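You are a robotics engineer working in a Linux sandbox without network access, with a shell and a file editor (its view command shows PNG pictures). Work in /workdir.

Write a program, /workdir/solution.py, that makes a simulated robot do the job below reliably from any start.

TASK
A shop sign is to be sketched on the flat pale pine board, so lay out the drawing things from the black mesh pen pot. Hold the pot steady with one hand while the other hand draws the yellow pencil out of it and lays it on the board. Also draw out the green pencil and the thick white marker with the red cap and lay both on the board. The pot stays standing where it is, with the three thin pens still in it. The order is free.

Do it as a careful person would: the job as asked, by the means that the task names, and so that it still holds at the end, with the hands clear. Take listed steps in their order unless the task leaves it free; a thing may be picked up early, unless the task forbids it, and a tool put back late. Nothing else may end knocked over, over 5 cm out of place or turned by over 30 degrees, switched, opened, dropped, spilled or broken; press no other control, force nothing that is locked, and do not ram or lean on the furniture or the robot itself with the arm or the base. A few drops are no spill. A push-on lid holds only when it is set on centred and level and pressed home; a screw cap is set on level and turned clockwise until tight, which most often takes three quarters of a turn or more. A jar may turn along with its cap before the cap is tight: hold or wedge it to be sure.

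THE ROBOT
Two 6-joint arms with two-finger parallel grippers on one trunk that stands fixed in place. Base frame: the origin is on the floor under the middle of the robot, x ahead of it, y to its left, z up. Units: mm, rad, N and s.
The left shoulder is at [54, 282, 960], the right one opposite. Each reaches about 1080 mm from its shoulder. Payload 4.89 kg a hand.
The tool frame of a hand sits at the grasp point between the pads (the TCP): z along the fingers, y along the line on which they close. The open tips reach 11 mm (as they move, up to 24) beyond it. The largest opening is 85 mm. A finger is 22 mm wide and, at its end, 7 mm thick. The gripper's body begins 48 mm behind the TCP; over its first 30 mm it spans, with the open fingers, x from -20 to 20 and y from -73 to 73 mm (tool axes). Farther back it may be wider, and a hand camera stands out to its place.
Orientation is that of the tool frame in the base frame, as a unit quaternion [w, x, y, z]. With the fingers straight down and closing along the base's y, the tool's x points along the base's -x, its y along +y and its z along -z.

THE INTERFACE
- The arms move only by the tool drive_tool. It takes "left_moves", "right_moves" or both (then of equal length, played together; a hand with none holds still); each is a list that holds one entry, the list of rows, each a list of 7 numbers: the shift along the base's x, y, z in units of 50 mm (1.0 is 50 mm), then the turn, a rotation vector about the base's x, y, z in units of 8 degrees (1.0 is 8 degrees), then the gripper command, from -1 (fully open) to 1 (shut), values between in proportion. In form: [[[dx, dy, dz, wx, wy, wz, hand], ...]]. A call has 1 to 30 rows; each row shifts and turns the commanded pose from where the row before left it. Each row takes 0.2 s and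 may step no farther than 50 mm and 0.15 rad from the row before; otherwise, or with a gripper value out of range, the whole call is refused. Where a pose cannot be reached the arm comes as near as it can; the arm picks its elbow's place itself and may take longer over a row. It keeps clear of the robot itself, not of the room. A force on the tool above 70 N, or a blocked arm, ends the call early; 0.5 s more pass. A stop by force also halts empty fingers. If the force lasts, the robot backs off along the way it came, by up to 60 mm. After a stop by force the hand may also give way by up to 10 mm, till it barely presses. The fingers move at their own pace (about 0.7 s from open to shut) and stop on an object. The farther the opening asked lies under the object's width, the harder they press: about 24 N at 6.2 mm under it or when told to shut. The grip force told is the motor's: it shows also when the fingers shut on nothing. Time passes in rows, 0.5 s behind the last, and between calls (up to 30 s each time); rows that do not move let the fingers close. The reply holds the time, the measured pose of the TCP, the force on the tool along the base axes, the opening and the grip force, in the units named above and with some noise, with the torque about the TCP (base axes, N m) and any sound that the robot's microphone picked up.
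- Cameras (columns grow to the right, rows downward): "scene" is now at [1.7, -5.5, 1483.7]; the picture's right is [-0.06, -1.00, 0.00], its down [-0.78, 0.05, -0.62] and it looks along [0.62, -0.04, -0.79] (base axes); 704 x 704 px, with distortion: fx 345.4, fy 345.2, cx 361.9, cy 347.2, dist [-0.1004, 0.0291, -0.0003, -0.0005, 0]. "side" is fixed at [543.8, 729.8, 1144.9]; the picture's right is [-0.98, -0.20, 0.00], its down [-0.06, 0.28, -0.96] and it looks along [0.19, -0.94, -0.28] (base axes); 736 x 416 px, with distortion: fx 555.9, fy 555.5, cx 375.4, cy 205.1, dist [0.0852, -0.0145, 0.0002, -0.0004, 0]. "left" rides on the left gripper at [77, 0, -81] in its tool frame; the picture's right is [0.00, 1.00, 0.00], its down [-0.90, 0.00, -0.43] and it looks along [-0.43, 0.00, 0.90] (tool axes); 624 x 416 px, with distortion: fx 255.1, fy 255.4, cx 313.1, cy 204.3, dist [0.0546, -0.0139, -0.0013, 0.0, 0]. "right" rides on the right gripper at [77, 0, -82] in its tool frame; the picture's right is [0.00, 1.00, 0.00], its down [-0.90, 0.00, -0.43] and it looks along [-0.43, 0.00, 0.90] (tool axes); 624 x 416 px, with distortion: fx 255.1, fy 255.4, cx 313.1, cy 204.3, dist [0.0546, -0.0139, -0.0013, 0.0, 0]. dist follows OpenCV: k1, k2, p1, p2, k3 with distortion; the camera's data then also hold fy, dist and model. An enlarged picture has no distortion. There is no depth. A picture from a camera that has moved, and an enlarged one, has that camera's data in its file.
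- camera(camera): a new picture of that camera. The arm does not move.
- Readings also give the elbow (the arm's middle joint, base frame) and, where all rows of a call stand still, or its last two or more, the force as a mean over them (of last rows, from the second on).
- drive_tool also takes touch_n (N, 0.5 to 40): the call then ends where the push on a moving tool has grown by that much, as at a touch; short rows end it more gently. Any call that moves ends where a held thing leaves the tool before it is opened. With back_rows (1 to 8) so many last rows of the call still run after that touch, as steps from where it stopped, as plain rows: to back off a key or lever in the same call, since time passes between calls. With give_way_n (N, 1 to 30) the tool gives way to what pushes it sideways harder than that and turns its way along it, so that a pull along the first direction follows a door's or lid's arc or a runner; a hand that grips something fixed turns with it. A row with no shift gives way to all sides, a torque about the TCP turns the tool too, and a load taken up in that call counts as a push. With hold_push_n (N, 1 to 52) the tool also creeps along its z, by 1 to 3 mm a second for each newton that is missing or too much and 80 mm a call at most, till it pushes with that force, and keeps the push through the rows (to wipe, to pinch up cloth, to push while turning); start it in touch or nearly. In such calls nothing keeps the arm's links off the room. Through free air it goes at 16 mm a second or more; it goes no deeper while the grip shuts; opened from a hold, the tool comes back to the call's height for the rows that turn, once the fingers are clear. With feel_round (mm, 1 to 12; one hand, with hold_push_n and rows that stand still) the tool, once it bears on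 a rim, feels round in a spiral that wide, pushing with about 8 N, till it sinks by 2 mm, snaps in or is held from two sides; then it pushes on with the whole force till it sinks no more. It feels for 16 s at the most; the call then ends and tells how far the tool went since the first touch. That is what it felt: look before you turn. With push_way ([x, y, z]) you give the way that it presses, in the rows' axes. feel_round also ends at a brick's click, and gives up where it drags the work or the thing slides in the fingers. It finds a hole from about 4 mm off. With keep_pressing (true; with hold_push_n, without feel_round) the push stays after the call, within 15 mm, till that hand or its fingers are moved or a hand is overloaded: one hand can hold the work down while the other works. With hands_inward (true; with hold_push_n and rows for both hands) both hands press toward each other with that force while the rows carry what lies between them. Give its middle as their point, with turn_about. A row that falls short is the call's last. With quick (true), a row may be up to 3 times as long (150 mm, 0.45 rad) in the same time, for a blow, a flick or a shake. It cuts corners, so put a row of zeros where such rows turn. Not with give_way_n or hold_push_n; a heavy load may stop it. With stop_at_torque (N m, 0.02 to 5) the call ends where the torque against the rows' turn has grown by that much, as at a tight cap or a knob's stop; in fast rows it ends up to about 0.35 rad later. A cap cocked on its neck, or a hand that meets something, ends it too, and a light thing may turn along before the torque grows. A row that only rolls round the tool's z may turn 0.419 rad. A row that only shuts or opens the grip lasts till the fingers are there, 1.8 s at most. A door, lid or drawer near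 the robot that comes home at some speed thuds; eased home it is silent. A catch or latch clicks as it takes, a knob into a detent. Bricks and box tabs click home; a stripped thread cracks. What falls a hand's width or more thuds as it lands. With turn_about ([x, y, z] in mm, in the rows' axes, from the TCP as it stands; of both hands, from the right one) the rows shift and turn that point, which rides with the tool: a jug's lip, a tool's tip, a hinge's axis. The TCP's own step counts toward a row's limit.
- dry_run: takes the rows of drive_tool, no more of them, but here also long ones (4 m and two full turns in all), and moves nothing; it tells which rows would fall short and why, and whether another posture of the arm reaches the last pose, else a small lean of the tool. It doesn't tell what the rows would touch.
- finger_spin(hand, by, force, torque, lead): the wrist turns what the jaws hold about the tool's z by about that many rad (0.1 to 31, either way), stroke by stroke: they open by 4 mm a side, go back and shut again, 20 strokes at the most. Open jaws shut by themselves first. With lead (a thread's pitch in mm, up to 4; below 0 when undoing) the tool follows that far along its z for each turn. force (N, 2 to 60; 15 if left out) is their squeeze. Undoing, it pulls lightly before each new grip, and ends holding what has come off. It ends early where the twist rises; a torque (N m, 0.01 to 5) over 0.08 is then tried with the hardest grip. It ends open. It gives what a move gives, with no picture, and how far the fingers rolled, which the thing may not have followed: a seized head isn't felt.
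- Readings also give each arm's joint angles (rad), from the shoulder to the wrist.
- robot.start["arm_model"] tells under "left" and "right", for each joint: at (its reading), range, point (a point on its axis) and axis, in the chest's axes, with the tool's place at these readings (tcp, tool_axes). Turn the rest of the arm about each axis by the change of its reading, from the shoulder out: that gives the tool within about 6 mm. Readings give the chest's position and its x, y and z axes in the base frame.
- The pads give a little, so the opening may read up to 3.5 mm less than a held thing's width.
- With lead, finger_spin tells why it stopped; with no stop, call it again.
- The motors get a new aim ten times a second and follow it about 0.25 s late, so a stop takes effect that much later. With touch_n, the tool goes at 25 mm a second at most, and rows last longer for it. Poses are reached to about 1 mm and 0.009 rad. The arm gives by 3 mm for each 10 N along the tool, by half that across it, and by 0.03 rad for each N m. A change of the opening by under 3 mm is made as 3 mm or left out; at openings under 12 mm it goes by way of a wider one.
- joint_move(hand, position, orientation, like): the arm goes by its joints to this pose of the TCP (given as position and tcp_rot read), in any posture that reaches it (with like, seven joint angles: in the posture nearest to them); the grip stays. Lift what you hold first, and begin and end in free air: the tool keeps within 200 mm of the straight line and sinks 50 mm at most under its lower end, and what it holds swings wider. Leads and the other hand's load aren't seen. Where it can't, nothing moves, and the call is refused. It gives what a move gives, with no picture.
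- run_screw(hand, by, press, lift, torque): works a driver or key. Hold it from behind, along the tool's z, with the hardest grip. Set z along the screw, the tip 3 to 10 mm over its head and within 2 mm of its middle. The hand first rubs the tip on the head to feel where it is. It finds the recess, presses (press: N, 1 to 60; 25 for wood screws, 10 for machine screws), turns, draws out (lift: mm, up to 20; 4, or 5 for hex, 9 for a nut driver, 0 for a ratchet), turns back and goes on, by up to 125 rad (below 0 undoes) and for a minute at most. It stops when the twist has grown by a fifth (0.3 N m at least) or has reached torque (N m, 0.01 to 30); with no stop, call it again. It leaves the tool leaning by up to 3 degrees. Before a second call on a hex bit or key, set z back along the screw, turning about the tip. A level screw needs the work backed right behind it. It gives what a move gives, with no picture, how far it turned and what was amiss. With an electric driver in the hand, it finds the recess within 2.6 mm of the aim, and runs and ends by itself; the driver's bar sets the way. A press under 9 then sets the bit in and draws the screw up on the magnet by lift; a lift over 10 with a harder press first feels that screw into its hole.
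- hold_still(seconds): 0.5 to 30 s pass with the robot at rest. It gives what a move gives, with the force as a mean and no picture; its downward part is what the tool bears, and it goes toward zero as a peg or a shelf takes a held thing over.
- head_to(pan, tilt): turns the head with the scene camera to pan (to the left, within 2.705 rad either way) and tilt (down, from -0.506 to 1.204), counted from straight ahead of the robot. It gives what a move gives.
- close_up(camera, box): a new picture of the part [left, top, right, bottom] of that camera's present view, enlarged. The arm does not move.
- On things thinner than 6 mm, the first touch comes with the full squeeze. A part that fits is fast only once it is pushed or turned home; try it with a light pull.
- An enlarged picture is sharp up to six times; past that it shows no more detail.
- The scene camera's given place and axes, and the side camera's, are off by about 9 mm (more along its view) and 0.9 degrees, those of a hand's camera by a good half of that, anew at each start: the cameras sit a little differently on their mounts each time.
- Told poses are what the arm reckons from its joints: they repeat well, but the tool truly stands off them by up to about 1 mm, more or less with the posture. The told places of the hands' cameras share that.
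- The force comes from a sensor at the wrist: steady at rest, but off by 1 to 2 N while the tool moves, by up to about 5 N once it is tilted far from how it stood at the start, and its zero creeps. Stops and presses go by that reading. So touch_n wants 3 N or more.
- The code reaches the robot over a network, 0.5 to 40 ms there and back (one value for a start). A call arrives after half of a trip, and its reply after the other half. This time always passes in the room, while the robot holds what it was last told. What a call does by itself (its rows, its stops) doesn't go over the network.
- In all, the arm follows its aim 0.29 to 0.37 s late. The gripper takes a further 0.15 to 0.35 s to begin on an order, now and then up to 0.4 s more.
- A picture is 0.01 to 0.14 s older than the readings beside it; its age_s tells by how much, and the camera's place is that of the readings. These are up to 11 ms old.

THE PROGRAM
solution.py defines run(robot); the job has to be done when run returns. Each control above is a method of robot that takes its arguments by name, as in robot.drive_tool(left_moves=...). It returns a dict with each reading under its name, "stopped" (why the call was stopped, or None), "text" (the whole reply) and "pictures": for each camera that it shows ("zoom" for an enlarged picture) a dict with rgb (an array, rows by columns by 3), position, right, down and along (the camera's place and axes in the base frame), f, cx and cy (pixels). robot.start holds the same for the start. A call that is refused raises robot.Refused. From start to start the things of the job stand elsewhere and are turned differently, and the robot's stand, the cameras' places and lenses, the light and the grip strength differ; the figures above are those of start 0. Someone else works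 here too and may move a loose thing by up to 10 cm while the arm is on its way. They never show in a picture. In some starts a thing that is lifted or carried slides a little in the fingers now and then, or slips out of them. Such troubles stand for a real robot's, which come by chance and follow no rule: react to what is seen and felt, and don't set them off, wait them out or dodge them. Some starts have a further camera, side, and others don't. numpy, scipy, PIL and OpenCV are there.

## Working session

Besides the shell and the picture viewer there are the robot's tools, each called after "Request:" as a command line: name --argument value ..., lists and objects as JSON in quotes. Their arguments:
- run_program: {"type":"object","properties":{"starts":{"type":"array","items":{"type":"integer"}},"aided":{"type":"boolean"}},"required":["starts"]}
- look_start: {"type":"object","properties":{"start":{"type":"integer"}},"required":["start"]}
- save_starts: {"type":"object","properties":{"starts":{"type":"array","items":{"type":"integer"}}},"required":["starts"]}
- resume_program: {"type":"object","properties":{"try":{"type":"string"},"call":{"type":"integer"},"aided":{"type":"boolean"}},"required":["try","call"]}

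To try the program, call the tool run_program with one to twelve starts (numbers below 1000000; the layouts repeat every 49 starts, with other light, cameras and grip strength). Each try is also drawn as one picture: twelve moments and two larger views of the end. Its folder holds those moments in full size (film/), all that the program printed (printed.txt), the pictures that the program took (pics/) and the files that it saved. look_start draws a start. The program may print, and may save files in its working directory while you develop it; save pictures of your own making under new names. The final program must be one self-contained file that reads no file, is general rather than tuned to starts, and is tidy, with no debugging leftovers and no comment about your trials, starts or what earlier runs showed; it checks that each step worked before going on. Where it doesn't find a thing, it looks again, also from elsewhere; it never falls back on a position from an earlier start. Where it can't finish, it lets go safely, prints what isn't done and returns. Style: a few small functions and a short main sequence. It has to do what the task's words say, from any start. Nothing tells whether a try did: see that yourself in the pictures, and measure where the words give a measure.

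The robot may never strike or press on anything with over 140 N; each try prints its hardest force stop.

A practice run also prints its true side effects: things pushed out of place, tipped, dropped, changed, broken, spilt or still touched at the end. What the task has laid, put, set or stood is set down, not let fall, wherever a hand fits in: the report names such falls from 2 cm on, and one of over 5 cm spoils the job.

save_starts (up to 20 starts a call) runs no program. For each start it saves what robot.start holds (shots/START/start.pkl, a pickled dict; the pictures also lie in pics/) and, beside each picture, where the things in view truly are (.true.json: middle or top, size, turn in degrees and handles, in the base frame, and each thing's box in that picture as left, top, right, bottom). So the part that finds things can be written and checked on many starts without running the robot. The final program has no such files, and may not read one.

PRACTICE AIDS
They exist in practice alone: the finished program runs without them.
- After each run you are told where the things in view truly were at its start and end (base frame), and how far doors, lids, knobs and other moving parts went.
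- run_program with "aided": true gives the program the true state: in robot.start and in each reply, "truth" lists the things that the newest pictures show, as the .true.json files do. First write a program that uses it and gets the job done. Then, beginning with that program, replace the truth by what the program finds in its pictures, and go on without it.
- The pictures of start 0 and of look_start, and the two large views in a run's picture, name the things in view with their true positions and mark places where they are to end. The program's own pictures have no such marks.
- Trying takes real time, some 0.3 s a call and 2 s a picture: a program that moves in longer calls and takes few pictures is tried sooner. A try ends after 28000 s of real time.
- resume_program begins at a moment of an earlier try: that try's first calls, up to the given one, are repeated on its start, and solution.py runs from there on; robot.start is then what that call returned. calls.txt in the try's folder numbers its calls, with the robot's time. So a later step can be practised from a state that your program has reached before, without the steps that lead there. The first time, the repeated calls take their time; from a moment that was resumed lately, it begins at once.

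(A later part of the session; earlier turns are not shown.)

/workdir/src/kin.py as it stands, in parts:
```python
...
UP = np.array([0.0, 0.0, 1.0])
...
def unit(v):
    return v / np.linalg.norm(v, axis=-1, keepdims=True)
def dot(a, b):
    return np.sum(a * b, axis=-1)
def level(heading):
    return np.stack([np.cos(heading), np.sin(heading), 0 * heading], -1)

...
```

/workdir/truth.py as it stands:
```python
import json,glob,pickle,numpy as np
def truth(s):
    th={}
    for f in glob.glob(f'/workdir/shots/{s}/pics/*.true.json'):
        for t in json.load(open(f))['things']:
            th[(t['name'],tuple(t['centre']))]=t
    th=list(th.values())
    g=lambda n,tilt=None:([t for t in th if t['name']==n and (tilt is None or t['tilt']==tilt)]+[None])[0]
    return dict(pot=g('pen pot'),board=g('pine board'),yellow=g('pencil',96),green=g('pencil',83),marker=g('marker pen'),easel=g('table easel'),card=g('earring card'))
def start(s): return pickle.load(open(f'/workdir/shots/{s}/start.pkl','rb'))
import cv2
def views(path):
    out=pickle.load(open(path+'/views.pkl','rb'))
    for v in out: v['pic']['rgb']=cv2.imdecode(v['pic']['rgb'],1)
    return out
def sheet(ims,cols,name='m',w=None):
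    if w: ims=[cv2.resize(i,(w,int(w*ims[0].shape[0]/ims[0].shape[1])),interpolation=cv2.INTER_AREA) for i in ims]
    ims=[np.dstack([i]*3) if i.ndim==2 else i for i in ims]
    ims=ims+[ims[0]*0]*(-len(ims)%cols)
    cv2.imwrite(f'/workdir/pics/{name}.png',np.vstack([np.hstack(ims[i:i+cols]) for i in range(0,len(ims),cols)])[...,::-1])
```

View /workdir/pics/m.png

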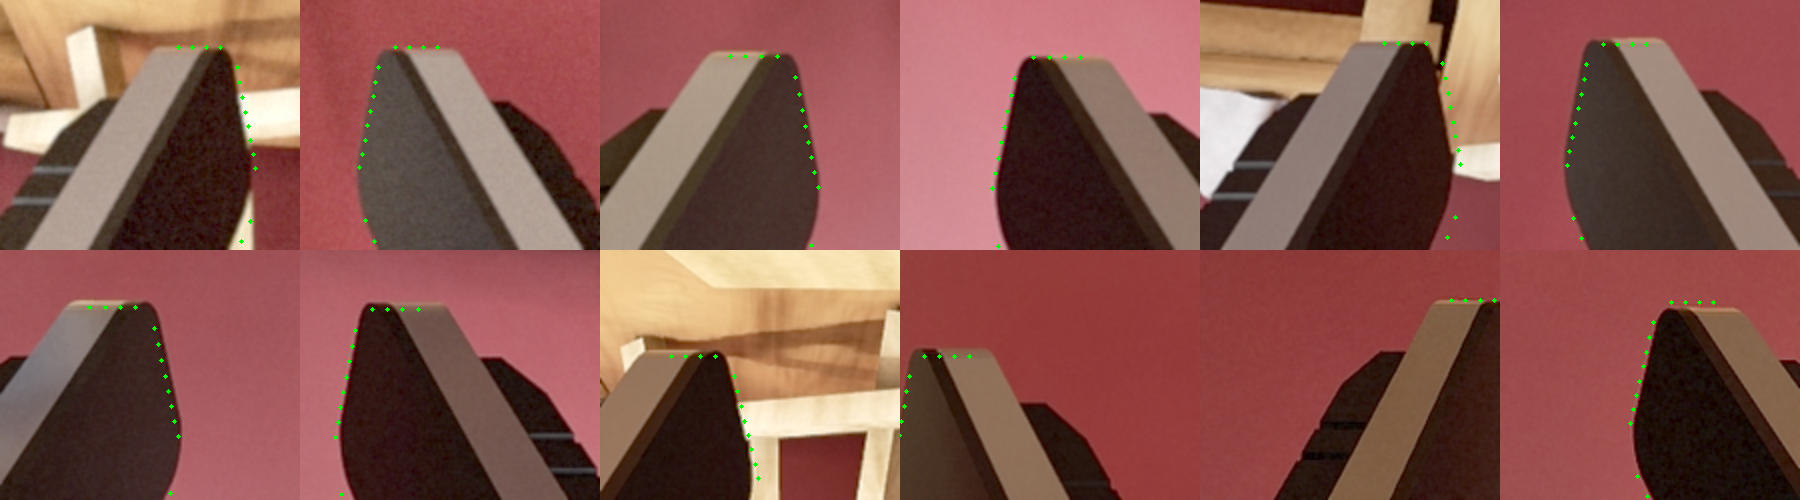

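```bash
cd /workdir; cat > src/vis.py <<'E'
from src.kin import *
from scipy import ndimage
from collections import namedtuple
TABLE_Z, POT_RADIUS, POT_HEIGHT, POT_FLOOR = 735.0, 40.0, 98.0, 3.0
BOARD_SIZE = np.array([260.0, 200.0, 20.0])
RIM_Z, BOARD_Z = TABLE_Z + POT_HEIGHT, TABLE_Z + BOARD_SIZE[2]
Kind = namedtuple("Kind", "colour length radius band")
KINDS = {"yellow pencil": Kind("yellow", 172, 4.0, (25, 150)),
         "green pencil": Kind("green", 172, 4.0, (25, 150)),
         "marker": Kind("white", 135, 9.0, (56, 122)),
         "red pen": Kind("red", 142, 5.0, (65, 128)),
         "blue pen": Kind("blue", 142, 5.0, (55, 128)),
         "black pen": Kind("black", 142, 5.0, (102, 130))}

def project(view, points):
    d = points - view["position"]
    depth = np.maximum(d @ view["along"], 1.0)
    x, y = d @ view["right"] / depth, d @ view["down"] / depth
    k1, k2 = view.get("dist", (0, 0))[:2]
    r2 = np.minimum(x * x + y * y, 3.0)
    scale = view["f"] * (1 + k1 * r2 + k2 * r2 * r2)
    return view["cx"] + x * scale, view["cy"] + y * scale

def sample(view, image, points, outside=0.0):
    u, v = project(view, points)
    return ndimage.map_coordinates(image, [v, u], order=1, cval=outside)

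def blur(view, image, size, near):
    sigma = size * view["f"] / np.linalg.norm(near - view["position"])
    return cv2.GaussianBlur(image.astype(np.float32), (0, 0), max(sigma, 0.5))

def grid(*axes):
    return np.stack(np.meshgrid(*axes, indexing="ij"), -1).reshape(-1, len(axes))

def refine(score, start, spread, rounds=10, count=150):
    random, best = np.random.default_rng(0), np.array(start, float)
    for step in range(rounds):
        tries = best + random.normal(size=(count, len(best))) * spread * 0.75 ** step
        best = tries[np.argsort(score(tries))[-count // 15:]].mean(0)
    return best, score(best[None])[0]

def light(view):
    return np.log(view["rgb"].max(-1) + 25.0)

def contrast(view, image, edge, step):
    rise = sample(view, image, edge + step, np.nan) - sample(view, image, edge - step, np.nan)
    return np.nan_to_num(np.tanh(1.5 * rise))

def pad_outline():
    end = [((x, 42.5, 11), (0, -0.6, 0.8)) for x in np.linspace(-6, 6, 7)]
    back = [((-11, 42.5, z), (-0.5, -0.85, 0)) for z in np.linspace(-8, 6, 7)]
    tip = [((10, y, 10), (0.8, 0, 0.6)) for y in np.linspace(43.2, 47, 5)]
    edge = np.array(end + back + tip)
    return np.concatenate([edge, edge * [1, -1, 1]]).transpose(1, 0, 2)

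def mount_error(views):
    edge, out = pad_outline()
    lights = [blur(v, light(v), 0.4, v["tool"][0]) for v in views]
    def score(errors, gap=0.6):
        seen = edge - errors[:, None, :3] - np.cross(errors[:, None, 3:] * [-0.55, 0, 0.83], edge - [0, 0, 11])
        return np.mean([contrast(v, image, v["tool"][0] + seen @ v["tool"][1].T, gap * out @ v["tool"][1].T)
                        for v, image in zip(views, lights)], axis=(0, 2))
    coarse = grid(*[np.arange(-14, 14.1, 1.4)] * 3, [0.0])
    return refine(score, coarse[np.argmax(score(coarse, 1.2))], np.array([1.2, 0.7, 1.2, 0.008]))

def corrected(view, error):
    p, R = view["tool"]
    turn = Rotation.from_rotvec(R @ (error[3] * np.array([-0.55, 0, 0.83])))
    pivot = p + 11 * R[:, 2]
    axes = {k: turn.apply(view[k]) for k in ("right", "down", "along")}
    return dict(view, position=pivot + turn.apply(view["position"] - pivot) + R @ error[:3], **axes)

def pot_score(views, near, gap):
    lights = [blur(v, light(v), gap / 2, near) for v in views]
    base, rim = np.radians(np.arange(-90, 91, 10)), np.radians([60, 70, 80, 90, 100, 110])
    angles = np.r_[base, rim, -rim]
    heights = np.r_[TABLE_Z + 1.0 + 3 * np.sin(base) ** 4, np.full(2 * len(rim), RIM_Z - 2.5)]
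    def score(centres):
        total = 0
        for view, image in zip(views, lights):
            ray = unit(view["position"] - np.c_[centres, np.full(len(centres), 780)])[:, None]
            out = level(np.arctan2(ray[..., 1], ray[..., 0]) + angles)
            edge = np.c_[centres, 0 * centres[:, 0]][:, None] + POT_RADIUS * out + heights[:, None] * UP
            total = total + contrast(view, image, edge, gap * unit(np.cross(np.cross(UP, out), ray)) * 1).mean(-1)
        return total / len(views)
    return score

def find_pot(views, near, span=40):
    tries = near[:2] + grid(*[np.arange(-span, span + 1, 2.0)] * 2)
    best = tries[np.argmax(pot_score(views, near, 2.5)(tries))]
    centre, score = refine(pot_score(views, near, 1.2), best, 1.5)
    return np.r_[centre, TABLE_Z], score

def colour_map(view, colour):
    r, g, b = np.moveaxis(cv2.GaussianBlur(view["rgb"].astype(np.float32), (0, 0), 0.7), -1, 0)
    most, least = np.maximum(np.maximum(r, g), b), np.minimum(np.minimum(r, g), b)
    ramp = lambda value, low, high: np.clip((value - low) / (high - low), 0, 1)
    if colour == "green":
        return ramp((g - np.maximum(r, b)) / (g + 20), 0.0, 0.2)
    if colour == "blue":
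        return ramp((b - np.maximum(r, g)) / (b + 20), 0.08, 0.3)
    if colour == "yellow":
        return ramp((np.minimum(r, g) - b) / (most + 20), 0.3, 0.55)
    if colour == "red":
        return ramp((r - g - b) / (r + 120), 0.1, 0.45)
    if colour == "white":
        return ramp(least / (most + 1), 0.55, 0.8) * ramp(least, 45, 80)
    return ramp(-most, -70, -35)

def stick_score(views, kind, near):
    ridges = []
    for view in views:
        colour = colour_map(view, kind.colour)
        ridge = blur(view, colour, 0.6 * kind.radius, near) - blur(view, colour, 2 * kind.radius, near)
        ridges.append(np.maximum(ridge, 0) / 0.52)
    return lambda points: np.mean([sample(v, ridge, points) for v, ridge in zip(views, ridges)], 0)

def find_standing(views, name, pot):
    kind = KINDS[name]
    score, along = stick_score(views, kind, pot + 100 * UP), np.linspace(*kind.band, 14)
    def axis(xy):
        foot = pot + np.c_[xy[:, :2], np.full(len(xy), POT_FLOOR)]
        return foot, unit(pot + np.c_[xy[:, 2:], np.full(len(xy), POT_HEIGHT)] - foot)
    def fit(xy):
        foot, way = axis(xy)
        outside = np.maximum(np.linalg.norm(xy.reshape(-1, 2, 2), axis=-1) + kind.radius - 37, 0).sum(-1)
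        return score(foot[:, None] + along[:, None] * way[:, None]).mean(-1) - 0.02 * outside
    disc = lambda step: [xy for xy in grid(*[np.arange(-36, 37, step)] * 2) if np.hypot(*xy) < 38 - kind.radius]
    tries = np.array([[*a, *b] for a in disc(9.0) for b in disc(3.0)])
    best, value = refine(fit, tries[np.argmax(fit(tries))], np.array([4, 4, 1.5, 1.5]))
    foot, way = axis(best[None])
    return np.array([foot[0], foot[0] + kind.length * way[0]]), value
E
cat >> truth.py <<'E'
def true_sticks(s):
    t=truth(s%49);p=np.array(t['pot']['centre']);p[2]=735;a=t['pot']['yaw'];out={}
    for n,(r,d,lean,L) in {'yellow pencil':(32.1,60.3,6.3,172),'green pencil':(32,-119.1,6.7,172),'marker':(16.7,172.8,0,135),'red pen':(28.5,-57.7,6.8,142),'blue pen':(28.1,-1.6,7,142),'black pen':(28.1,118.3,1,142)}.items():
        e=np.array([np.cos(np.radians(a+d)),np.sin(np.radians(a+d)),0]);w=np.sin(np.radians(lean))*e+[0,0,np.cos(np.radians(lean))]
        c=p+r*e+[0,0,3+L/2*w[2]];out[n]=np.array([c-L/2*w,c+L/2*w])
    return p,out
E
cat > t_fit.py <<'E'
from src.vis import *
from truth import *
import time
for s in (1,2,4,5,10,13,18,42):
    V=views(f'runs/007_start{s}');P,S=true_sticks(s);allv=[]
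    for h in ('left','right'):
        vs=[dict(v['pic'],tool=v['pose']) for v in V if v['cam']==h and v['tag'][:3]=='pot' and v['tag'][-2:]=='25']
        e,sc=mount_error(vs);vs=[corrected(v,e) for v in vs];allv+=vs
        p,ps=find_pot(vs,P+[10,10,0])
        print(s,h,e[:3].round(1),np.degrees(e[3]).round(1),round(sc,2),'pot',(p-P)[:2].round(1),round(ps,2))
    t=time.process_time();p,ps=find_pot(allv,P);o=f'  both {(p-P)[:2].round(1)} {ps:.2f}'
    for n in KINDS:
        st,v=find_standing(allv,n,p);o+=f' | {n[:4]} {np.linalg.norm(st[0]-S[n][0]):.0f} {(st[1]-S[n][1])[:2].round(1)} {v:.2f}'
    print(o,round(time.process_time()-t,1))
E
python3 t_fit.py
```

```text
1 left [ 3.7 -0.3 -6.5] 0.1 0.5 pot [-0.3  0.4] 0.62
1 right [-0.4 -0.1  2.5] -0.3 0.5 pot [ 0.3 -0.3] 0.61
  both [0.1 0.1] 0.60 | yell 3 [1.  1.1] 0.44 | gree 4 [-1.9 -0.8] 0.79 | mark 3 [-1.4  1.1] 0.79 | red  1 [1.5 1.9] 0.42 | blue 2 [-1.7  1.9] 0.58 | blac 2 [-2.9  3.1] 0.57 1.4
2 left [ 2.5 -1.5 -6.4] 0.4 0.51 pot [-1.   1.2] 0.61
2 right [0.7 4.2 0.4] 0.2 0.55 pot [-0.7 -2.3] 0.57
  both [-1.4  0.7] 0.53 | yell 2 [-0.2  2.1] 0.35 | gree 4 [ 1.1 -1.4] 0.63 | mark 4 [-2.2  1.6] 0.67 | red  3 [-1.7 -2.5] 0.38 | blue 1 [-0.8  0.8] 0.43 | blac 14 [-5.   1.4] 0.79 1.4
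4 left [ 5.9  7.8 -0.3] 0.3 0.5 pot [-2.   1.3] 0.52
4 right [ 5.3 -8.4 -5.6] -0.5 0.55 pot [-1.3 -2.1] 0.57
  both [-2.4 -0.6] 0.48 | yell 0 [-4.3 -0.4] 0.57 | gree 6 [ 0.1 -0.9] 0.33 | mark 9 [-4.4  3.4] 0.40 | red  9 [ 4.  -0.3] 0.19 | blue 3 [-2.3 -2.4] 0.84 | blac 9 [-4.2 -4.7] 0.72 1.4
5 left [ 9.8 -4.7 -6. ] -0.6 0.45 pot [-1.1 -0.3] 0.51
5 right [ 4.7 -1.6 -4.6] 0.7 0.57 pot [-1.9 -0.6] 0.61
  both [-1.5 -0.4] 0.54 | yell 1 [-2.9 -0.2] 0.66 | gree 6 [1.4 1.6] 0.46 | mark 5 [-4.5  0.3] 0.73 | red  4 [ 3.1 -1.6] 0.40 | blue 2 [-1.9 -2.2] 0.71 | blac 10 [-3.5 -6.6] 0.76 1.3
10 left [ 2.3 -1.   1.3] 0.5 0.51 pot [-2.   2.7] 0.5
10 right [ 3.3 -1.1  0.1] -0.3 0.49 pot [-0.4 -1.3] 0.59
  both [-1.7  1.5] 0.46 | yell 2 [-2.4  2.1] 0.58 | gree 5 [ 1.9 -0.5] 0.40 | mark 9 [-1.   3.7] 0.67 | red  13 [-3.4 -7.8] 0.21 | blue 2 [-1.7  0.7] 0.72 | blac 16 [-3.8 -1.4] 0.75 1.4
13 left [-5.6 -0.1  5.9] -0.2 0.49 pot [-3.1  0.1] 0.48
13 right [-2.7  3.1  2.4] 0.4 0.53 pot [ 0.4 -1.8] 0.63
  both [-2.7 -0.3] 0.43 | yell 8 [ 1.5 -3.1] 0.31 | gree 1 [-2.7 -1.9] 0.68 | mark 3 [-3.5 -0.5] 0.78 | red  5 [-3.6 -3.2] 0.43 | blue 1 [-2.6  2.1] 0.59 | blac 20 [-1.   4.2] 0.54 1.4
18 left [ 2.7  3.7 -7.2] 0.5 0.55 pot [-1.7 -0.3] 0.57
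18 right [ 0.5 -0.7 -1.9] -0.1 0.57 pot [-2.1 -0.2] 0.59
  both [-1.8 -0.3] 0.57 | yell 23 [ 4.5 -2.3] 0.32 | gree 2 [-1.   1.4] 0.76 | mark 5 [3.3 2.6] 0.73 | red  5 [2.9 1. ] 0.53 | blue 4 [-5.6  3.6] 0.55 | blac 9 [-65.    5.9] 0.49 1.0
42 left [-0.4  2.   1.5] 0.0 0.46 pot [1.4 4.5] 0.36
42 right [1.6 4.6 3.1] -0.5 0.51 pot [ 0.1 -1.3] 0.59
  both [ 2.  -1.1] 0.31 | yell 2 [2.6 2.3] 0.46 | gree 3 [-0.1 -0.7] 0.68 | mark 5 [-1.2  1.9] 0.81 | red  1 [-1.3 -4.8] 0.39 | blue 3 [-3.3  2.1] 0.54 | blac 27 [-5.1  4.5] 0.63 1.4
```

```bash
cd /workdir; cat > t_ov.py <<'E'
from src.vis import *
from truth import *
ims=[]
for s in (4,13,42):
    V=views(f'runs/007_start{s}');P,S=true_sticks(s)
    for h,idx in (('left',(0,2)),('right',(0,1))):
        vs=[dict(v['pic'],tool=v['pose']) for v in V if v['cam']==h and v['tag'][:3]=='pot' and v['tag'][-2:]=='25']
        e,sc=mount_error(vs);vs=[corrected(v,e) for v in vs]
        for i in idx:
            v=vs[i];im=cv2.resize((255*(v['rgb']/255)**.7).astype('u1'),None,fx=2,fy=2,interpolation=cv2.INTER_CUBIC)
            a=np.radians(np.arange(0,360,10));pts=np.r_[P+40*level(a),P+40*level(a)+96*UP,*[np.linspace(*S[n],8)[4:] for n in S]]
            for u,w in zip(*project(v,pts)): cv2.circle(im,(int(2*u+1),int(2*w+1)),1,(0,255,255),-1)
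            c=int(2*project(v,P[None])[0][0]);ims.append(im[::-1,::-1][:,1248-c-230:1248-c+230][30:-20])
sheet(ims[:8],4)
E
python3 t_ov.py
```

```text
(no output)
```

View /workdir/pics/m.png

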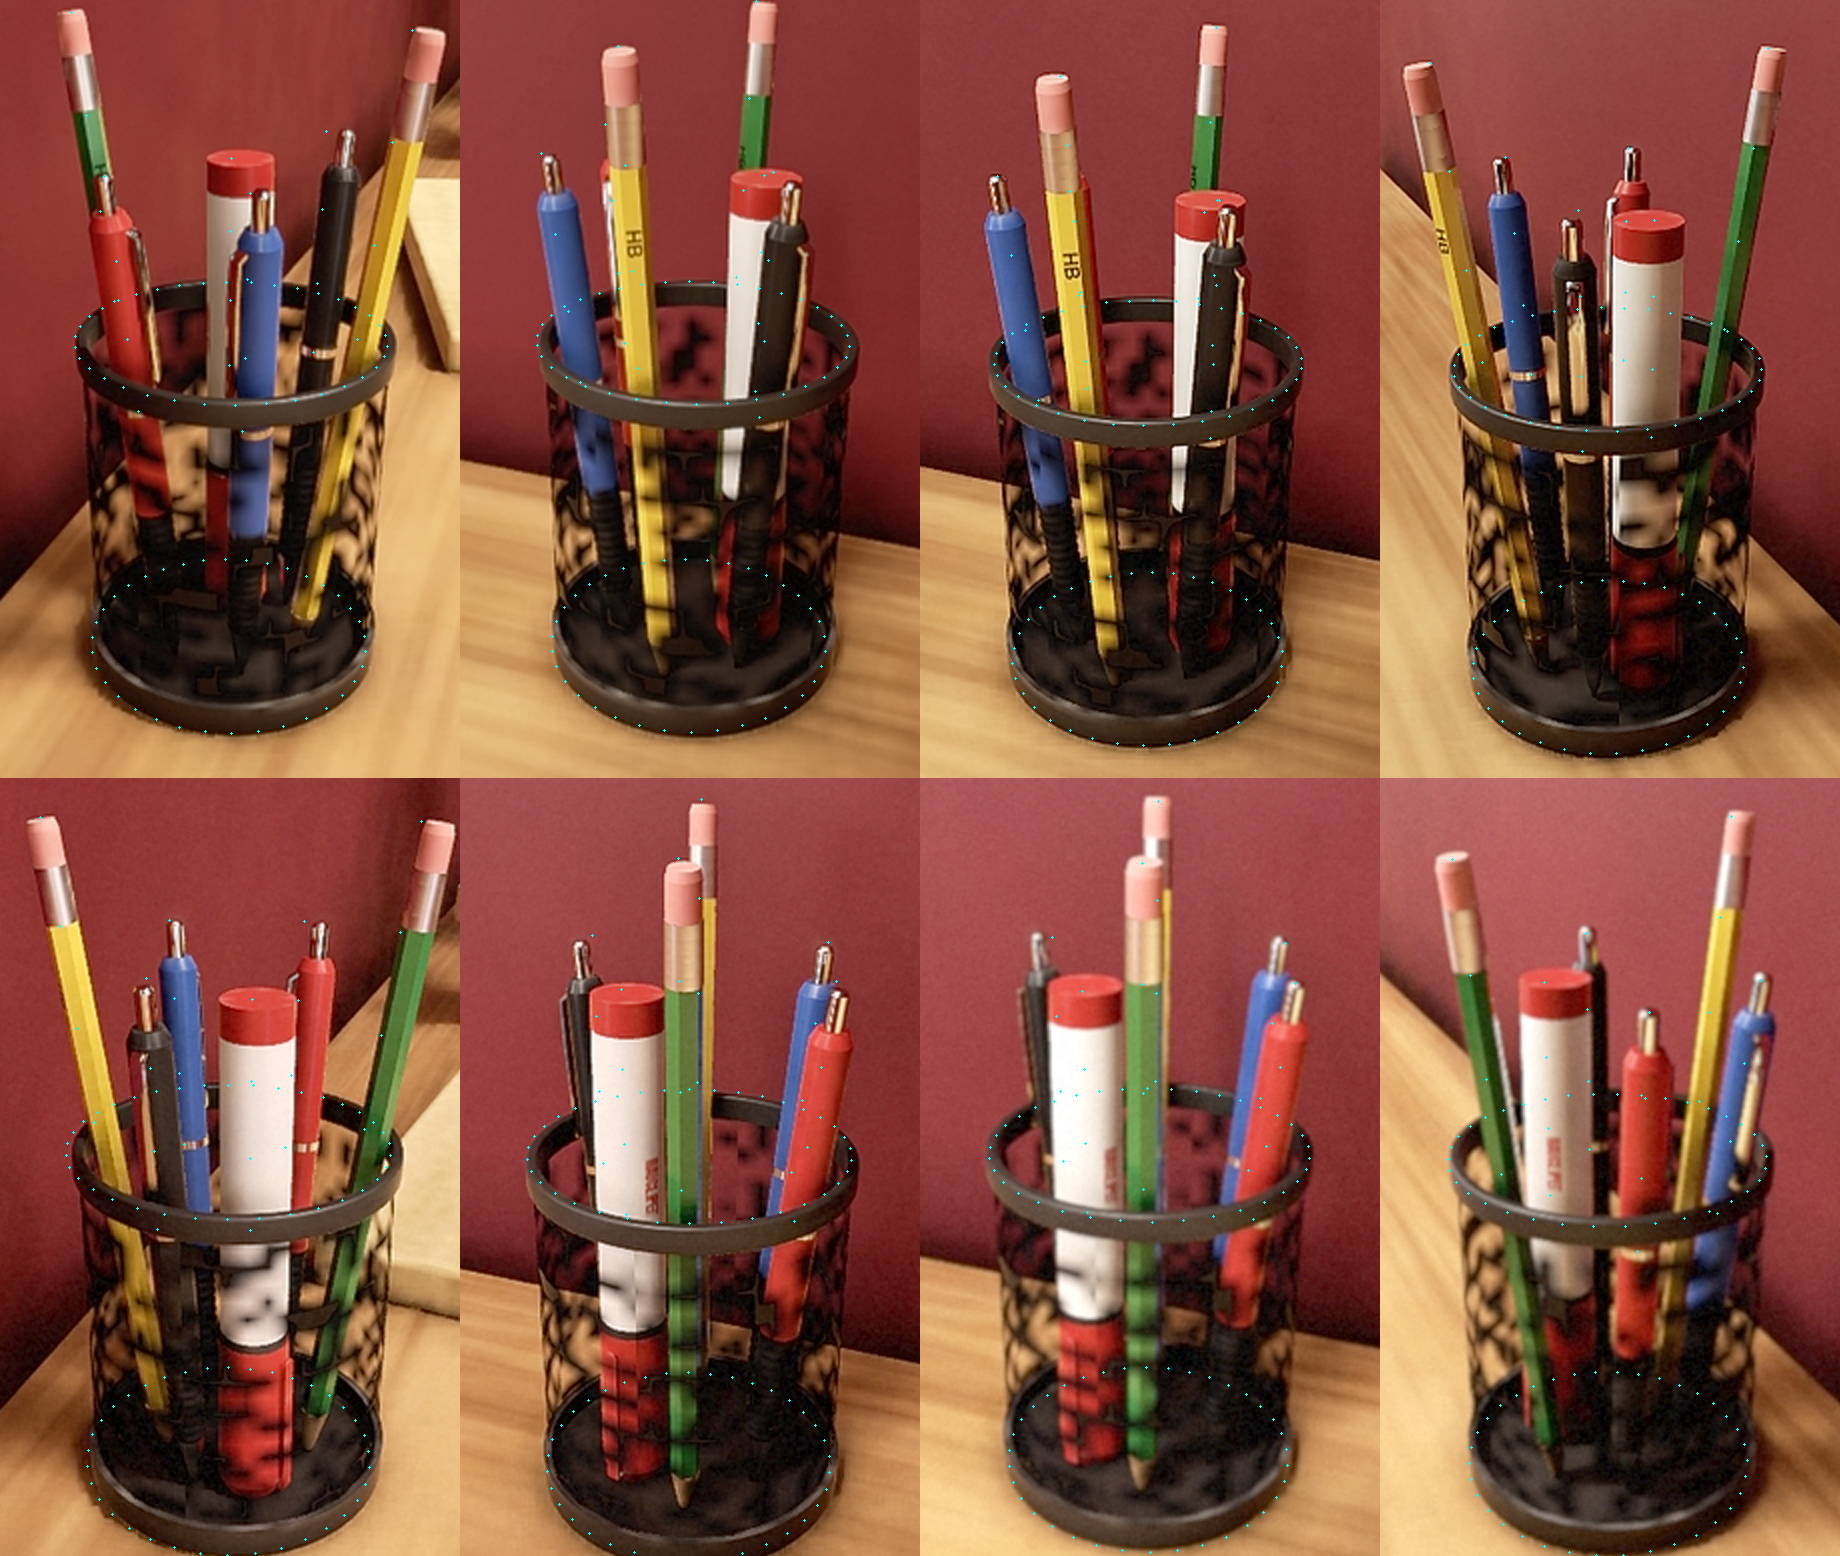

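```bash
cd /workdir; sed -i "s/'black pen':(28.1,118.3,1,142)/'black pen':(28.1,118.3,6.8,142)/" truth.py; python3 - <<'E'
s=open('src/vis.py').read()
a=s.index('Kind = ');b=s.index('def project')
s=s[:a]+'''Kind = namedtuple("Kind", "length radius bands")
KINDS = {"yellow pencil": Kind(172, 4.0, [("yellow", 25, 148, 14), ("pink", 165, 170, 4)]),
         "green pencil": Kind(172, 4.0, [("green", 25, 148, 14), ("pink", 165, 170, 4)]),
         "marker": Kind(135, 9.0, [("white", 56, 120, 10), ("red", 128, 132, 3), ("red", 10, 40, 4)]),
         "red pen": Kind(142, 5.0, [("red", 60, 128, 12)]),
         "blue pen": Kind(142, 5.0, [("blue", 55, 128, 12)]),
         "black pen": Kind(142, 5.0, [("black", 104, 128, 8), ("black", 50, 90, 3)])}

'''+s[b:]
a=s.index('def pot_score');b=s.index('def colour_map')
s=s[:a]+'''def pot_score(view, near, gap):
    image = blur(view, light(view), gap / 2, near)
    foot, rim = np.radians(np.arange(-90, 91, 10)), np.radians(np.arange(70, 291, 12.2))
    heights = np.r_[1.0 + 3 * np.sin(foot) ** 4, POT_HEIGHT - 2.5 * np.sin(rim) ** 2]
    def score(centres):
        ray = unit(view["position"] - centres - 45 * UP)[:, None]
        out = level(np.arctan2(ray[..., 1], ray[..., 0]) + np.r_[foot, rim])
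        edge = centres[:, None] + POT_RADIUS * out + heights[:, None] * UP
        return contrast(view, image, edge, gap * unit(np.cross(np.cross(UP, out), ray))).mean(-1)
    return score

def find_pot(views, near, span=40):
    tries = near + grid(*[np.arange(-span, span + 1, 2.5)] * 2, [0.0])
    pot = tries[np.argmax(sum(pot_score(v, near, 2.5)(tries) for v in views))]
    seen, scores, weights = [], [], []
    for view in views:
        score, plane = pot_score(view, pot, 1.0), np.array([view["right"], view["down"]])
        shift, value = refine(lambda s: score(pot + s @ plane), (0, 0), 2.5)
        seen.append(pot + shift @ plane), scores.append(value), weights.append(plane * [[1.0], [0.3]])
    rows = np.vstack(weights)[:, :2]
    pot = pot + np.r_[np.linalg.lstsq(rows, np.concatenate([w @ (s - pot) for w, s in zip(weights, seen)]))[0], 0]
    aligned = [dict(v, position=v["position"] + pot - s - v["along"] * ((pot - s) @ v["along"])) for v, s in zip(views, seen)]
    return pot, np.mean(scores), aligned

'''+s[b:]
s=s.replace('''    if colour == "white":''','''    if colour == "pink":
        return ramp(g / (r + 1), 0.42, 0.52) * ramp(-g / (r + 1), -0.85, -0.75) * ramp(b / (g + 1), 0.68, 0.8) * ramp(r, 60, 110)
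    if colour == "white":''')
a=s.index('def stick_score');b=s.index('    def axis(xy)')
s=s[:a]+'''def stick_score(views, kind, near):
    ridges = {}
    for colour in {band[0] for band in kind.bands}:
        maps = [colour_map(view, colour) for view in views]
        ridges[colour] = [np.maximum(blur(v, m, 0.6 * kind.radius, near) - blur(v, m, 2 * kind.radius, near), 0) / 0.52
                          for v, m in zip(views, maps)]
    def score(foot, way):
        found = [sample(view, ridge, foot[:, None] + np.linspace(*span)[:, None] * way[:, None])
                 for colour, *span in kind.bands for view, ridge in zip(views, ridges[colour])]
        return np.hstack(found).mean(-1)
    return score

def find_standing(views, name, pot):
    kind = KINDS[name]
    score = stick_score(views, kind, pot + 100 * UP)
'''+s[b:]
s=s.replace("score(foot[:, None] + along[:, None] * way[:, None]).mean(-1) - 0.02","score(foot, way) - 0.02")
open('src/vis.py','w').write(s)
E
cat > t_fit.py <<'E'
from src.vis import *
from truth import *
import time
for s in (1,2,4,5,10,13,18,42):
    V=views(f'runs/007_start{s}');P,S=true_sticks(s);allv=[];o=f'{s} '
    for h in ('left','right'):
        vs=[dict(v['pic'],tool=v['pose']) for v in V if v['cam']==h and v['tag'][:3]=='pot' and v['tag'][-2:]=='25']
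        e,sc=mount_error(vs);vs=[corrected(v,e) for v in vs];allv+=vs
        p,ps,_=find_pot(vs,P+[10,10,0])
        o+=f'{h} {(p-P)[:2].round(1)} {ps:.2f} '
    t=time.process_time();p,ps,al=find_pot(allv,P);o+=f'  both {(p-P)[:2].round(1)} {ps:.2f} dz {[round((a["position"]-v["position"])@v["down"],1).item() for a,v in zip(al,allv)]}\n  '
    for n in KINDS:
        st,v=find_standing(al,n,p);st=st-p+P;o+=f' | {n[:4]} {np.linalg.norm(st[0]-S[n][0]):.0f} {np.linalg.norm(st[1]-S[n][1]):.1f} {v:.2f}'
    print(o,round(time.process_time()-t,1))
E
python3 t_fit.py
```

```text
1 left [0.3 0.9] 0.54 right [1.1 0.8] 0.53   both [0.6 0.7] 0.54 dz [0.3, 0.9, 0.9, -0.4, 0.3]
   | yell 4 0.9 0.49 | gree 4 3.6 0.79 | mark 4 0.4 0.69 | red  1 1.2 0.40 | blue 3 2.9 0.58 | blac 9 5.9 0.54 1.9
2 left [0.  1.4] 0.59 right [1.  0.7] 0.50   both [0.7 0.9] 0.54 dz [0.3, 1.4, 1.9, 1.7, 2.2]
   | yell 3 2.4 0.52 | gree 2 1.8 0.74 | mark 4 1.6 0.61 | red  3 3.7 0.38 | blue 1 0.7 0.44 | blac 1 4.4 0.77 1.9
4 left [ 0.1 -1.2] 0.54 right [0.3 0.1] 0.56   both [-0.3 -0.8] 0.53 dz [1.6, 1.8, 1.4, 0.6, 1.0]
   | yell 2 4.6 0.64 | gree 3 0.8 0.51 | mark 8 5.7 0.33 | red  6 4.3 0.20 | blue 2 2.7 0.84 | blac 3 3.4 0.67 1.9
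5 left [ 0.5 -1.2] 0.55 right [-0.6  1.3] 0.58   both [-0.7 -0.1] 0.55 dz [1.5, 1.2, 0.9, 1.6, 1.4]
   | yell 3 2.8 0.74 | gree 1 1.0 0.67 | mark 6 2.2 0.62 | red  2 3.8 0.41 | blue 2 2.8 0.72 | blac 2 1.7 0.73 1.9
10 left [0.7 1.6] 0.57 right [0.8 0.1] 0.50   both [1.1 0.9] 0.51 dz [2.0, 2.4, 2.9, 1.2, 2.7]
   | yell 3 4.0 0.68 | gree 2 0.7 0.59 | mark 3 4.3 0.56 | red  8 4.0 0.25 | blue 1 3.3 0.71 | blac 2 3.1 0.70 1.9
13 left [-1.7 -1.6] 0.52 right [1.4 0. ] 0.48   both [-0.9 -1.6] 0.51 dz [1.7, 2.3, 2.1, -0.9, -0.6]
   | yell 4 1.4 0.48 | gree 3 3.0 0.78 | mark 3 1.3 0.68 | red  3 3.0 0.48 | blue 3 4.3 0.63 | blac 5 5.8 0.49 1.9
18 left [ 0.9 -0.4] 0.54 right [-0.7 -0. ] 0.51   both [ 0.3 -0.1] 0.53 dz [0.5, 1.4, 0.4]
   | yell 8 2.3 0.44 | gree 1 3.2 0.83 | mark 3 6.4 0.62 | red  6 3.4 0.56 | blue 3 7.8 0.55 | blac 11 72.4 0.40 1.3
42 left [1.5 1.7] 0.53 right [-0.1 -1.8] 0.48   both [2.2 1. ] 0.48 dz [2.4, 4.2, -2.4, 0.9, 1.3]
   | yell 4 2.3 0.64 | gree 3 3.0 0.69 | mark 5 2.3 0.72 | red  1 6.3 0.35 | blue 1 6.4 0.55 | blac 0 2.9 0.58 1.9
```

```bash
cd /workdir; cat > t_fit.py <<'E'
from src.vis import *
from truth import *
import time
np.set_printoptions(linewidth=200,suppress=True)
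E_=[];ims=[]
for s in (1,2,4,5,10,13,18,42):
    V=views(f'runs/007_start{s}');P,S=true_sticks(s);allv=[];o=f'{s} '
    for h in ('left','right'):
        vs=[dict(v['pic'],tool=v['pose']) for v in V if v['cam']==h and v['tag'][:3]=='pot' and v['tag'][-2:]=='25']
        e,sc=mount_error(vs);vs=[corrected(v,e) for v in vs];allv+=vs
    p,ps,al=find_pot(allv,P)
    Rz=Rotation.from_euler('z',truth(s)['pot']['yaw'],degrees=True).as_matrix();row=[];F={}
    for n in KINDS:
        st,v=find_standing(al,n,p);F[n]=st;st=st-p+P;row+=list(((st[1]-S[n][1])@Rz)[:2])
    E_.append(row)
    if s in (4,42):
        for v in al[:2]+al[-2:]:
            im=cv2.resize((255*(v['rgb']/255)**.7).astype('u1'),None,fx=2,fy=2,interpolation=cv2.INTER_CUBIC)
            pts=np.r_[*[np.linspace(*F[n],12)[4:] for n in S]]
            for u,w in zip(*project(v,pts)): cv2.circle(im,(int(2*u+1),int(2*w+1)),2,(0,255,255),-1)
            c=int(2*project(v,P[None])[0][0]);ims.append(im[::-1,::-1][:,1248-c-230:1248-c+230][30:-330])
print(np.round(E_,1));print(np.median(E_,0).round(1));sheet(ims,4)
E
python3 t_fit.py
```

```text
[[ -0.7   0.5  -2.6  -2.3  -0.3   0.3  -0.1   1.2  -2.9  -0.5   0.8  -5.8]
 [ -0.7   2.2  -1.4  -1.    0.6   1.5  -3.2  -1.9  -0.5   0.5   0.2  -4.4]
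 [  2.6   3.7   0.5   0.5   5.7   0.4  -1.8  -3.8  -0.6   2.6   2.5  -2.2]
 [  1.8   2.    0.7  -0.7   1.8   1.4  -3.6  -1.1  -0.6   2.7   1.7   0. ]
 [  0.1   4.   -0.6   0.4   4.1   1.3   0.2  -3.7  -1.5   2.9   2.9  -1.2]
 [ -0.4   1.2  -2.3  -1.8  -1.3  -0.   -1.4  -2.7  -4.1   1.2  -3.6  -4.5]
 [  0.8   1.6  -0.5  -3.1  -4.8   4.3  -2.1   2.7  -2.2  -7.4   7.7 -71. ]
 [ -0.8   2.1  -2.9  -0.7  -1.9   1.3  -4.2  -4.7  -6.2   1.1   0.1  -2.8]]
[-0.2  2.1 -1.  -0.9  0.1  1.3 -2.  -2.3 -1.8  1.2  1.2 -3.6]
```

View /workdir/pics/m.png

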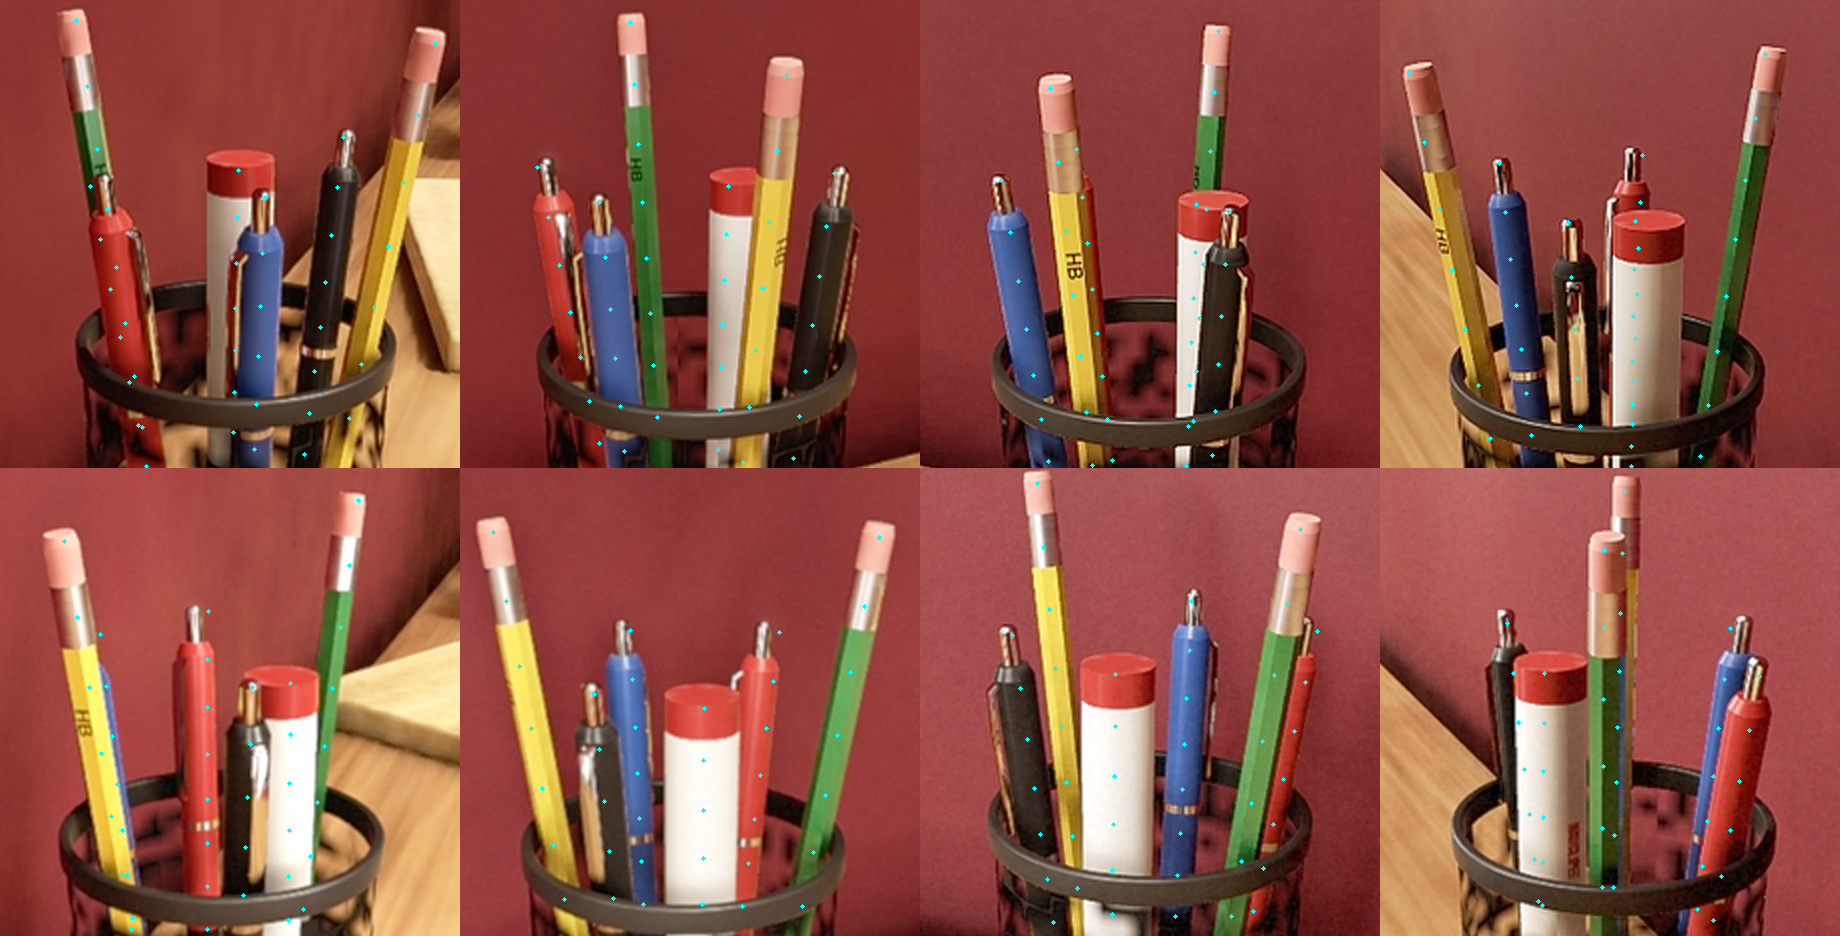

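```bash
cd /workdir; python3 - <<'E'
s=open('src/vis.py').read()
a=s.index('def stick_score');b=s.index('    def score(foot, way)')
s=s[:a]+'''def ridge_map(view, colour, radius, near):
    shown = colour_map(view, colour)
    pixels = radius * view["f"] / np.linalg.norm(near - view["position"])
    inner, outer = [cv2.blur(shown, (2 * round(k * pixels) + 1,) * 2) for k in (1.05, 3)]
    return blur(view, np.maximum(inner - outer, 0) / 0.65, 0.7, near)

def stick_score(views, kind, near):
    ridges = {band[0]: [ridge_map(view, band[0], kind.radius, near) for view in views] for band in kind.bands}
'''+s[b:]
open('src/vis.py','w').write(s)
E
python3 t_fit.py
```

```text
[[ -0.8   0.7  -2.6  -2.1   0.1   0.1  -0.6  -0.3  -2.7   0.2   5.2  -2.1]
 [ -0.5   2.2  -0.9  -1.3   0.8   1.1  -0.6  -1.1  -1.6   1.8   0.7  -3.5]
 [  2.    3.    0.6   0.6   6.2  -4.1  -4.5  -2.3  -0.6   2.8   2.   -2.5]
 [  1.6   1.8   0.6  -0.9   1.5   1.4  -1.8  -1.1  -0.3   2.5   2.1   0.2]
 [  0.1   3.6  -0.6   0.5   3.7   1.1  -1.5  -3.2  -1.5   2.6   1.1  -1.7]
 [ -0.6   1.3  -1.7  -1.6  -0.7  -0.2  -0.9  -2.8  -3.4   1.1   0.5  -2.3]
 [  0.3   0.5  -0.6  -3.2  -8.6   9.7  -1.8   0.2  -1.6  -1.2   8.2 -70.6]
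 [ -0.9   2.1  -2.7  -0.5  -0.6   1.1  -3.6  -4.8  -5.1   1.1   0.6  -1.8]]
[-0.2  2.  -0.7 -1.1  0.5  1.1 -1.6 -1.7 -1.6  1.4  1.6 -2.2]
```

```bash
cd /workdir; sed -i "s/ and v\['tag'\]\[-2:\]=='25'//" t_fit.py; python3 t_fit.py;  sed -i 's/("white", 56, 120, 10), ("red", 128, 132, 3)/("white", 56, 120, 10), ("red", 130, 134, 8)/' src/vis.py; python3 t_fit.py
```

```text
[[ -0.7   1.1  -2.   -1.7   0.6   0.6  -0.9  -1.2  -2.3   0.7   4.7  -2.8]
 [ -0.2   2.7  -0.7  -0.7   1.3   1.3   0.1  -0.5  -1.5   2.3   1.1  -3.1]
 [  2.    2.7   0.8   0.5   3.5  -1.7  -3.2  -2.7  -0.5   2.5   2.1  -2.3]
 [  1.6   1.6   0.4  -1.3   1.2   0.9  -0.9  -1.5  -0.    2.4   1.8   0.3]
 [  0.3   3.1  -0.7   0.    2.6   1.3  -1.4  -2.6  -1.4   2.3   1.4  -2.3]
 [ -0.9   1.2  -1.9  -1.5   0.6   0.9  -1.4  -2.7  -3.3   0.6   0.9  -2.8]
 [  0.6  -0.1  -0.3  -3.2  -5.7   4.9  -1.   -0.9  -1.7  -0.5   8.3 -69.8]
 [ -0.9   1.8  -2.7  -0.5  -0.3   0.9  -2.5  -3.4  -5.    1.4   1.4  -1.1]]
[ 0.1  1.7 -0.7 -1.   0.9  0.9 -1.2 -2.1 -1.6  1.9  1.6 -2.5]
[[ -0.7   1.1  -2.   -1.7   0.8   0.9  -0.9  -1.2  -2.3   0.7   4.7  -2.8]
 [ -0.2   2.7  -0.7  -0.7   1.9   1.4   0.1  -0.5  -1.5   2.3   1.1  -3.1]
 [  2.    2.7   0.8   0.5   3.7  -2.1  -3.2  -2.7  -0.5   2.5   2.1  -2.3]
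 [  1.6   1.6   0.4  -1.3   0.9   1.1  -0.9  -1.5  -0.    2.4   1.8   0.3]
 [  0.3   3.1  -0.7   0.    2.8   0.8  -1.4  -2.6  -1.4   2.3   1.4  -2.3]
 [ -0.9   1.2  -1.9  -1.5   1.2   1.2  -1.4  -2.7  -3.3   0.6   0.9  -2.8]
 [  0.6  -0.1  -0.3  -3.2  -5.7   5.1  -1.   -0.9  -1.7  -0.5   8.3 -69.8]
 [ -0.9   1.8  -2.7  -0.5  -0.3   0.3  -2.5  -3.4  -5.    1.4   1.4  -1.1]]
[ 0.1  1.7 -0.7 -1.   1.   1.  -1.2 -2.1 -1.6  1.9  1.6 -2.5]
```

```bash
cd /workdir; cat >> src/vis.py <<'E'

TABLE_DEPTH = 350.0
def paleness(view):
    r, g, b = np.moveaxis(np.log(view["rgb"] + 20.0), -1, 0)
    return g + b - r

def find_back_edge(views, near):
    tries = np.arange(near[0], 1300.0)
    edge = grid(tries, near[1] + np.arange(-300, 301, 15.0), [TABLE_Z]).reshape(len(tries), -1, 3)
    fall = sum(contrast(v, blur(v, np.log(v["rgb"][..., 1] + 25.0), 1.5, near), edge, [-6, 0, 0]).mean(-1) for v in views)
    return tries[np.argmax(ndimage.gaussian_filter1d(fall, 3))]

def board_axes(yaw):
    return np.stack([level(yaw), level(yaw + np.pi / 2)], -2)

def board_score(views, near, gap):
    images = [blur(v, paleness(v), gap / 2, near) for v in views]
    sides = [(out, np.array(out) + t * np.array(out[::-1])) for out in ((1, 0), (-1, 0), (0, 1), (0, -1))
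             for t in np.linspace(-0.85, 0.85, 8)]
    outs, edges = np.array(sides).transpose(1, 0, 2)
    def score(places):
        axes, total = board_axes(places[:, 2]), 0
        out, top = outs @ axes, np.c_[places[:, :2], np.full(len(places), BOARD_Z)][:, None] + edges * BOARD_SIZE[:2] / 2 @ axes
        for view, image in zip(views, images):
            facing = dot(view["position"] - top, out)[..., None] > 0
            total = total + contrast(view, 2 * image, top - facing * BOARD_SIZE[2] * UP, -gap * out)
        sides = total.reshape(len(places), 4, -1).mean(-1) / len(views)
        return (sides.mean(-1) + sides.min(-1)) / 2
    return score

def find_board(views, near, span):
    tries = grid(*[np.arange(c - s, c + s, 14.0) for c, s in zip(near, span)], np.radians(np.arange(0, 180, 10)))
    best = tries[np.argmax(board_score(views, near, 14)(tries))]
    return refine(board_score(views, near, 6), best, np.array([7, 7, 0.06]))

def spot_pot(view, back):
    middle = np.array([back - TABLE_DEPTH / 2, 100, TABLE_Z])
    tries = middle + grid(np.arange(-165, 166, 4.0), np.arange(-500, 501, 4.0), [0.0])
    scores = pot_score(view, middle, 4)(tries)
    return tries[np.argmax(scores)], scores.max(), scores[np.linalg.norm(tries - tries[np.argmax(scores)], axis=1) > 120].max()
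E
cat > t_sc.py <<'E'
from src.vis import *
from truth import *
import time
np.set_printoptions(linewidth=200,suppress=True)
ims=[]
for s in (1,2,4,5,10,13,18,42):
    V=views(f'runs/007_start{s}');P,S=true_sticks(s);t=truth(s);B=np.r_[t['board']['centre'][:2],np.radians(t['board']['yaw']+90)]
    v=V[1]['pic'];t0=time.process_time();ims.append(v['rgb'])
    back=find_back_edge([v],np.array([700,100,735.]));p,sc,sc2=spot_pot(v,back)
    b,bs=find_board([v],np.array([back-175,50,755]),(110,450))
    df=lambda b:np.r_[(b-B)[:2],(np.degrees(b[2]-B[2])+90)%180-90].round(1)
    o=f'{s} back {back} pot {(p-P)[:2]} {sc:.2f} {sc2:.2f} board {df(b)} {bs:.2f} {time.process_time()-t0:.1f}s';allv=[]
    for h in ('left','right'):
        vs=[dict(v['pic'],tool=v['pose']) for v in V if v['cam']==h and v['tag'][:3]=='pot']
        e,sc=mount_error(vs);vs=[corrected(v,e) for v in vs];allv+=vs
    p,ps,al=find_pot(allv,P)
    v=corrected(dict(V[-1]['pic'],tool=V[-1]['pose']),e);b,bs=find_board([v],np.r_[b[:2],755],(130,130))
    print(o,'| hand',find_back_edge(al,p),df(b),round(bs,2))
sheet(ims[:4],4,w=450)
E
python3 t_sc.py
```

```text
1 back 925.0 pot [-2.  8.] 0.60 0.21 board [ 2.1 13.4 -0.2] 0.88 0.4s | hand 929.438394495365 [ 0.7  2.3 -0.6] 0.96
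2 back 925.0 pot [0. 1.] 0.79 0.21 board [-0.4  1.3 -0.8] 0.86 0.3s | hand 928.6365891783311 [-0.2 -0.2 -0.4] 0.92
4 back 908.0 pot [-19.  -2.] 0.60 0.30 board [-10.8   7.8   0.4] 0.70 0.4s | hand 927.5830877615299 [2.3 0.4 0.4] 0.95
5 back 998.0 pot [9. 6.] 0.68 0.24 board [22.6  2.2  0.7] 0.96 0.3s | hand 975.082701462458 [ 1.6 -0.6  0.5] 0.98
10 back 991.0 pot [ 15. -15.] 0.69 0.18 board [  6.  -13.8  -1.3] 0.98 0.4s | hand 979.9318488207851 [ 1.6 -1.6  0.5] 0.94
13 back 933.0 pot [ 6. 17.] 0.50 0.21 board [ 9.4 11.4  0.3] 0.95 0.3s | hand 928.444328723806 [ 1.8 -3.1 -0.3] 0.97
18 back 981.0 pot [ 2. -7.] 0.54 0.28 board [-1.2 -5.5  1. ] 0.98 0.4s | hand 977.7159471932007 [-0.6 -1.4 -0.7] 0.95
42 back 953.0 pot [ 25. -20.] 0.62 0.22 board [ 23.7 -24.1  -1. ] 0.99 0.3s | hand 930.0216555417163 [ 2.1 -4.4 -1.1] 0.99
```

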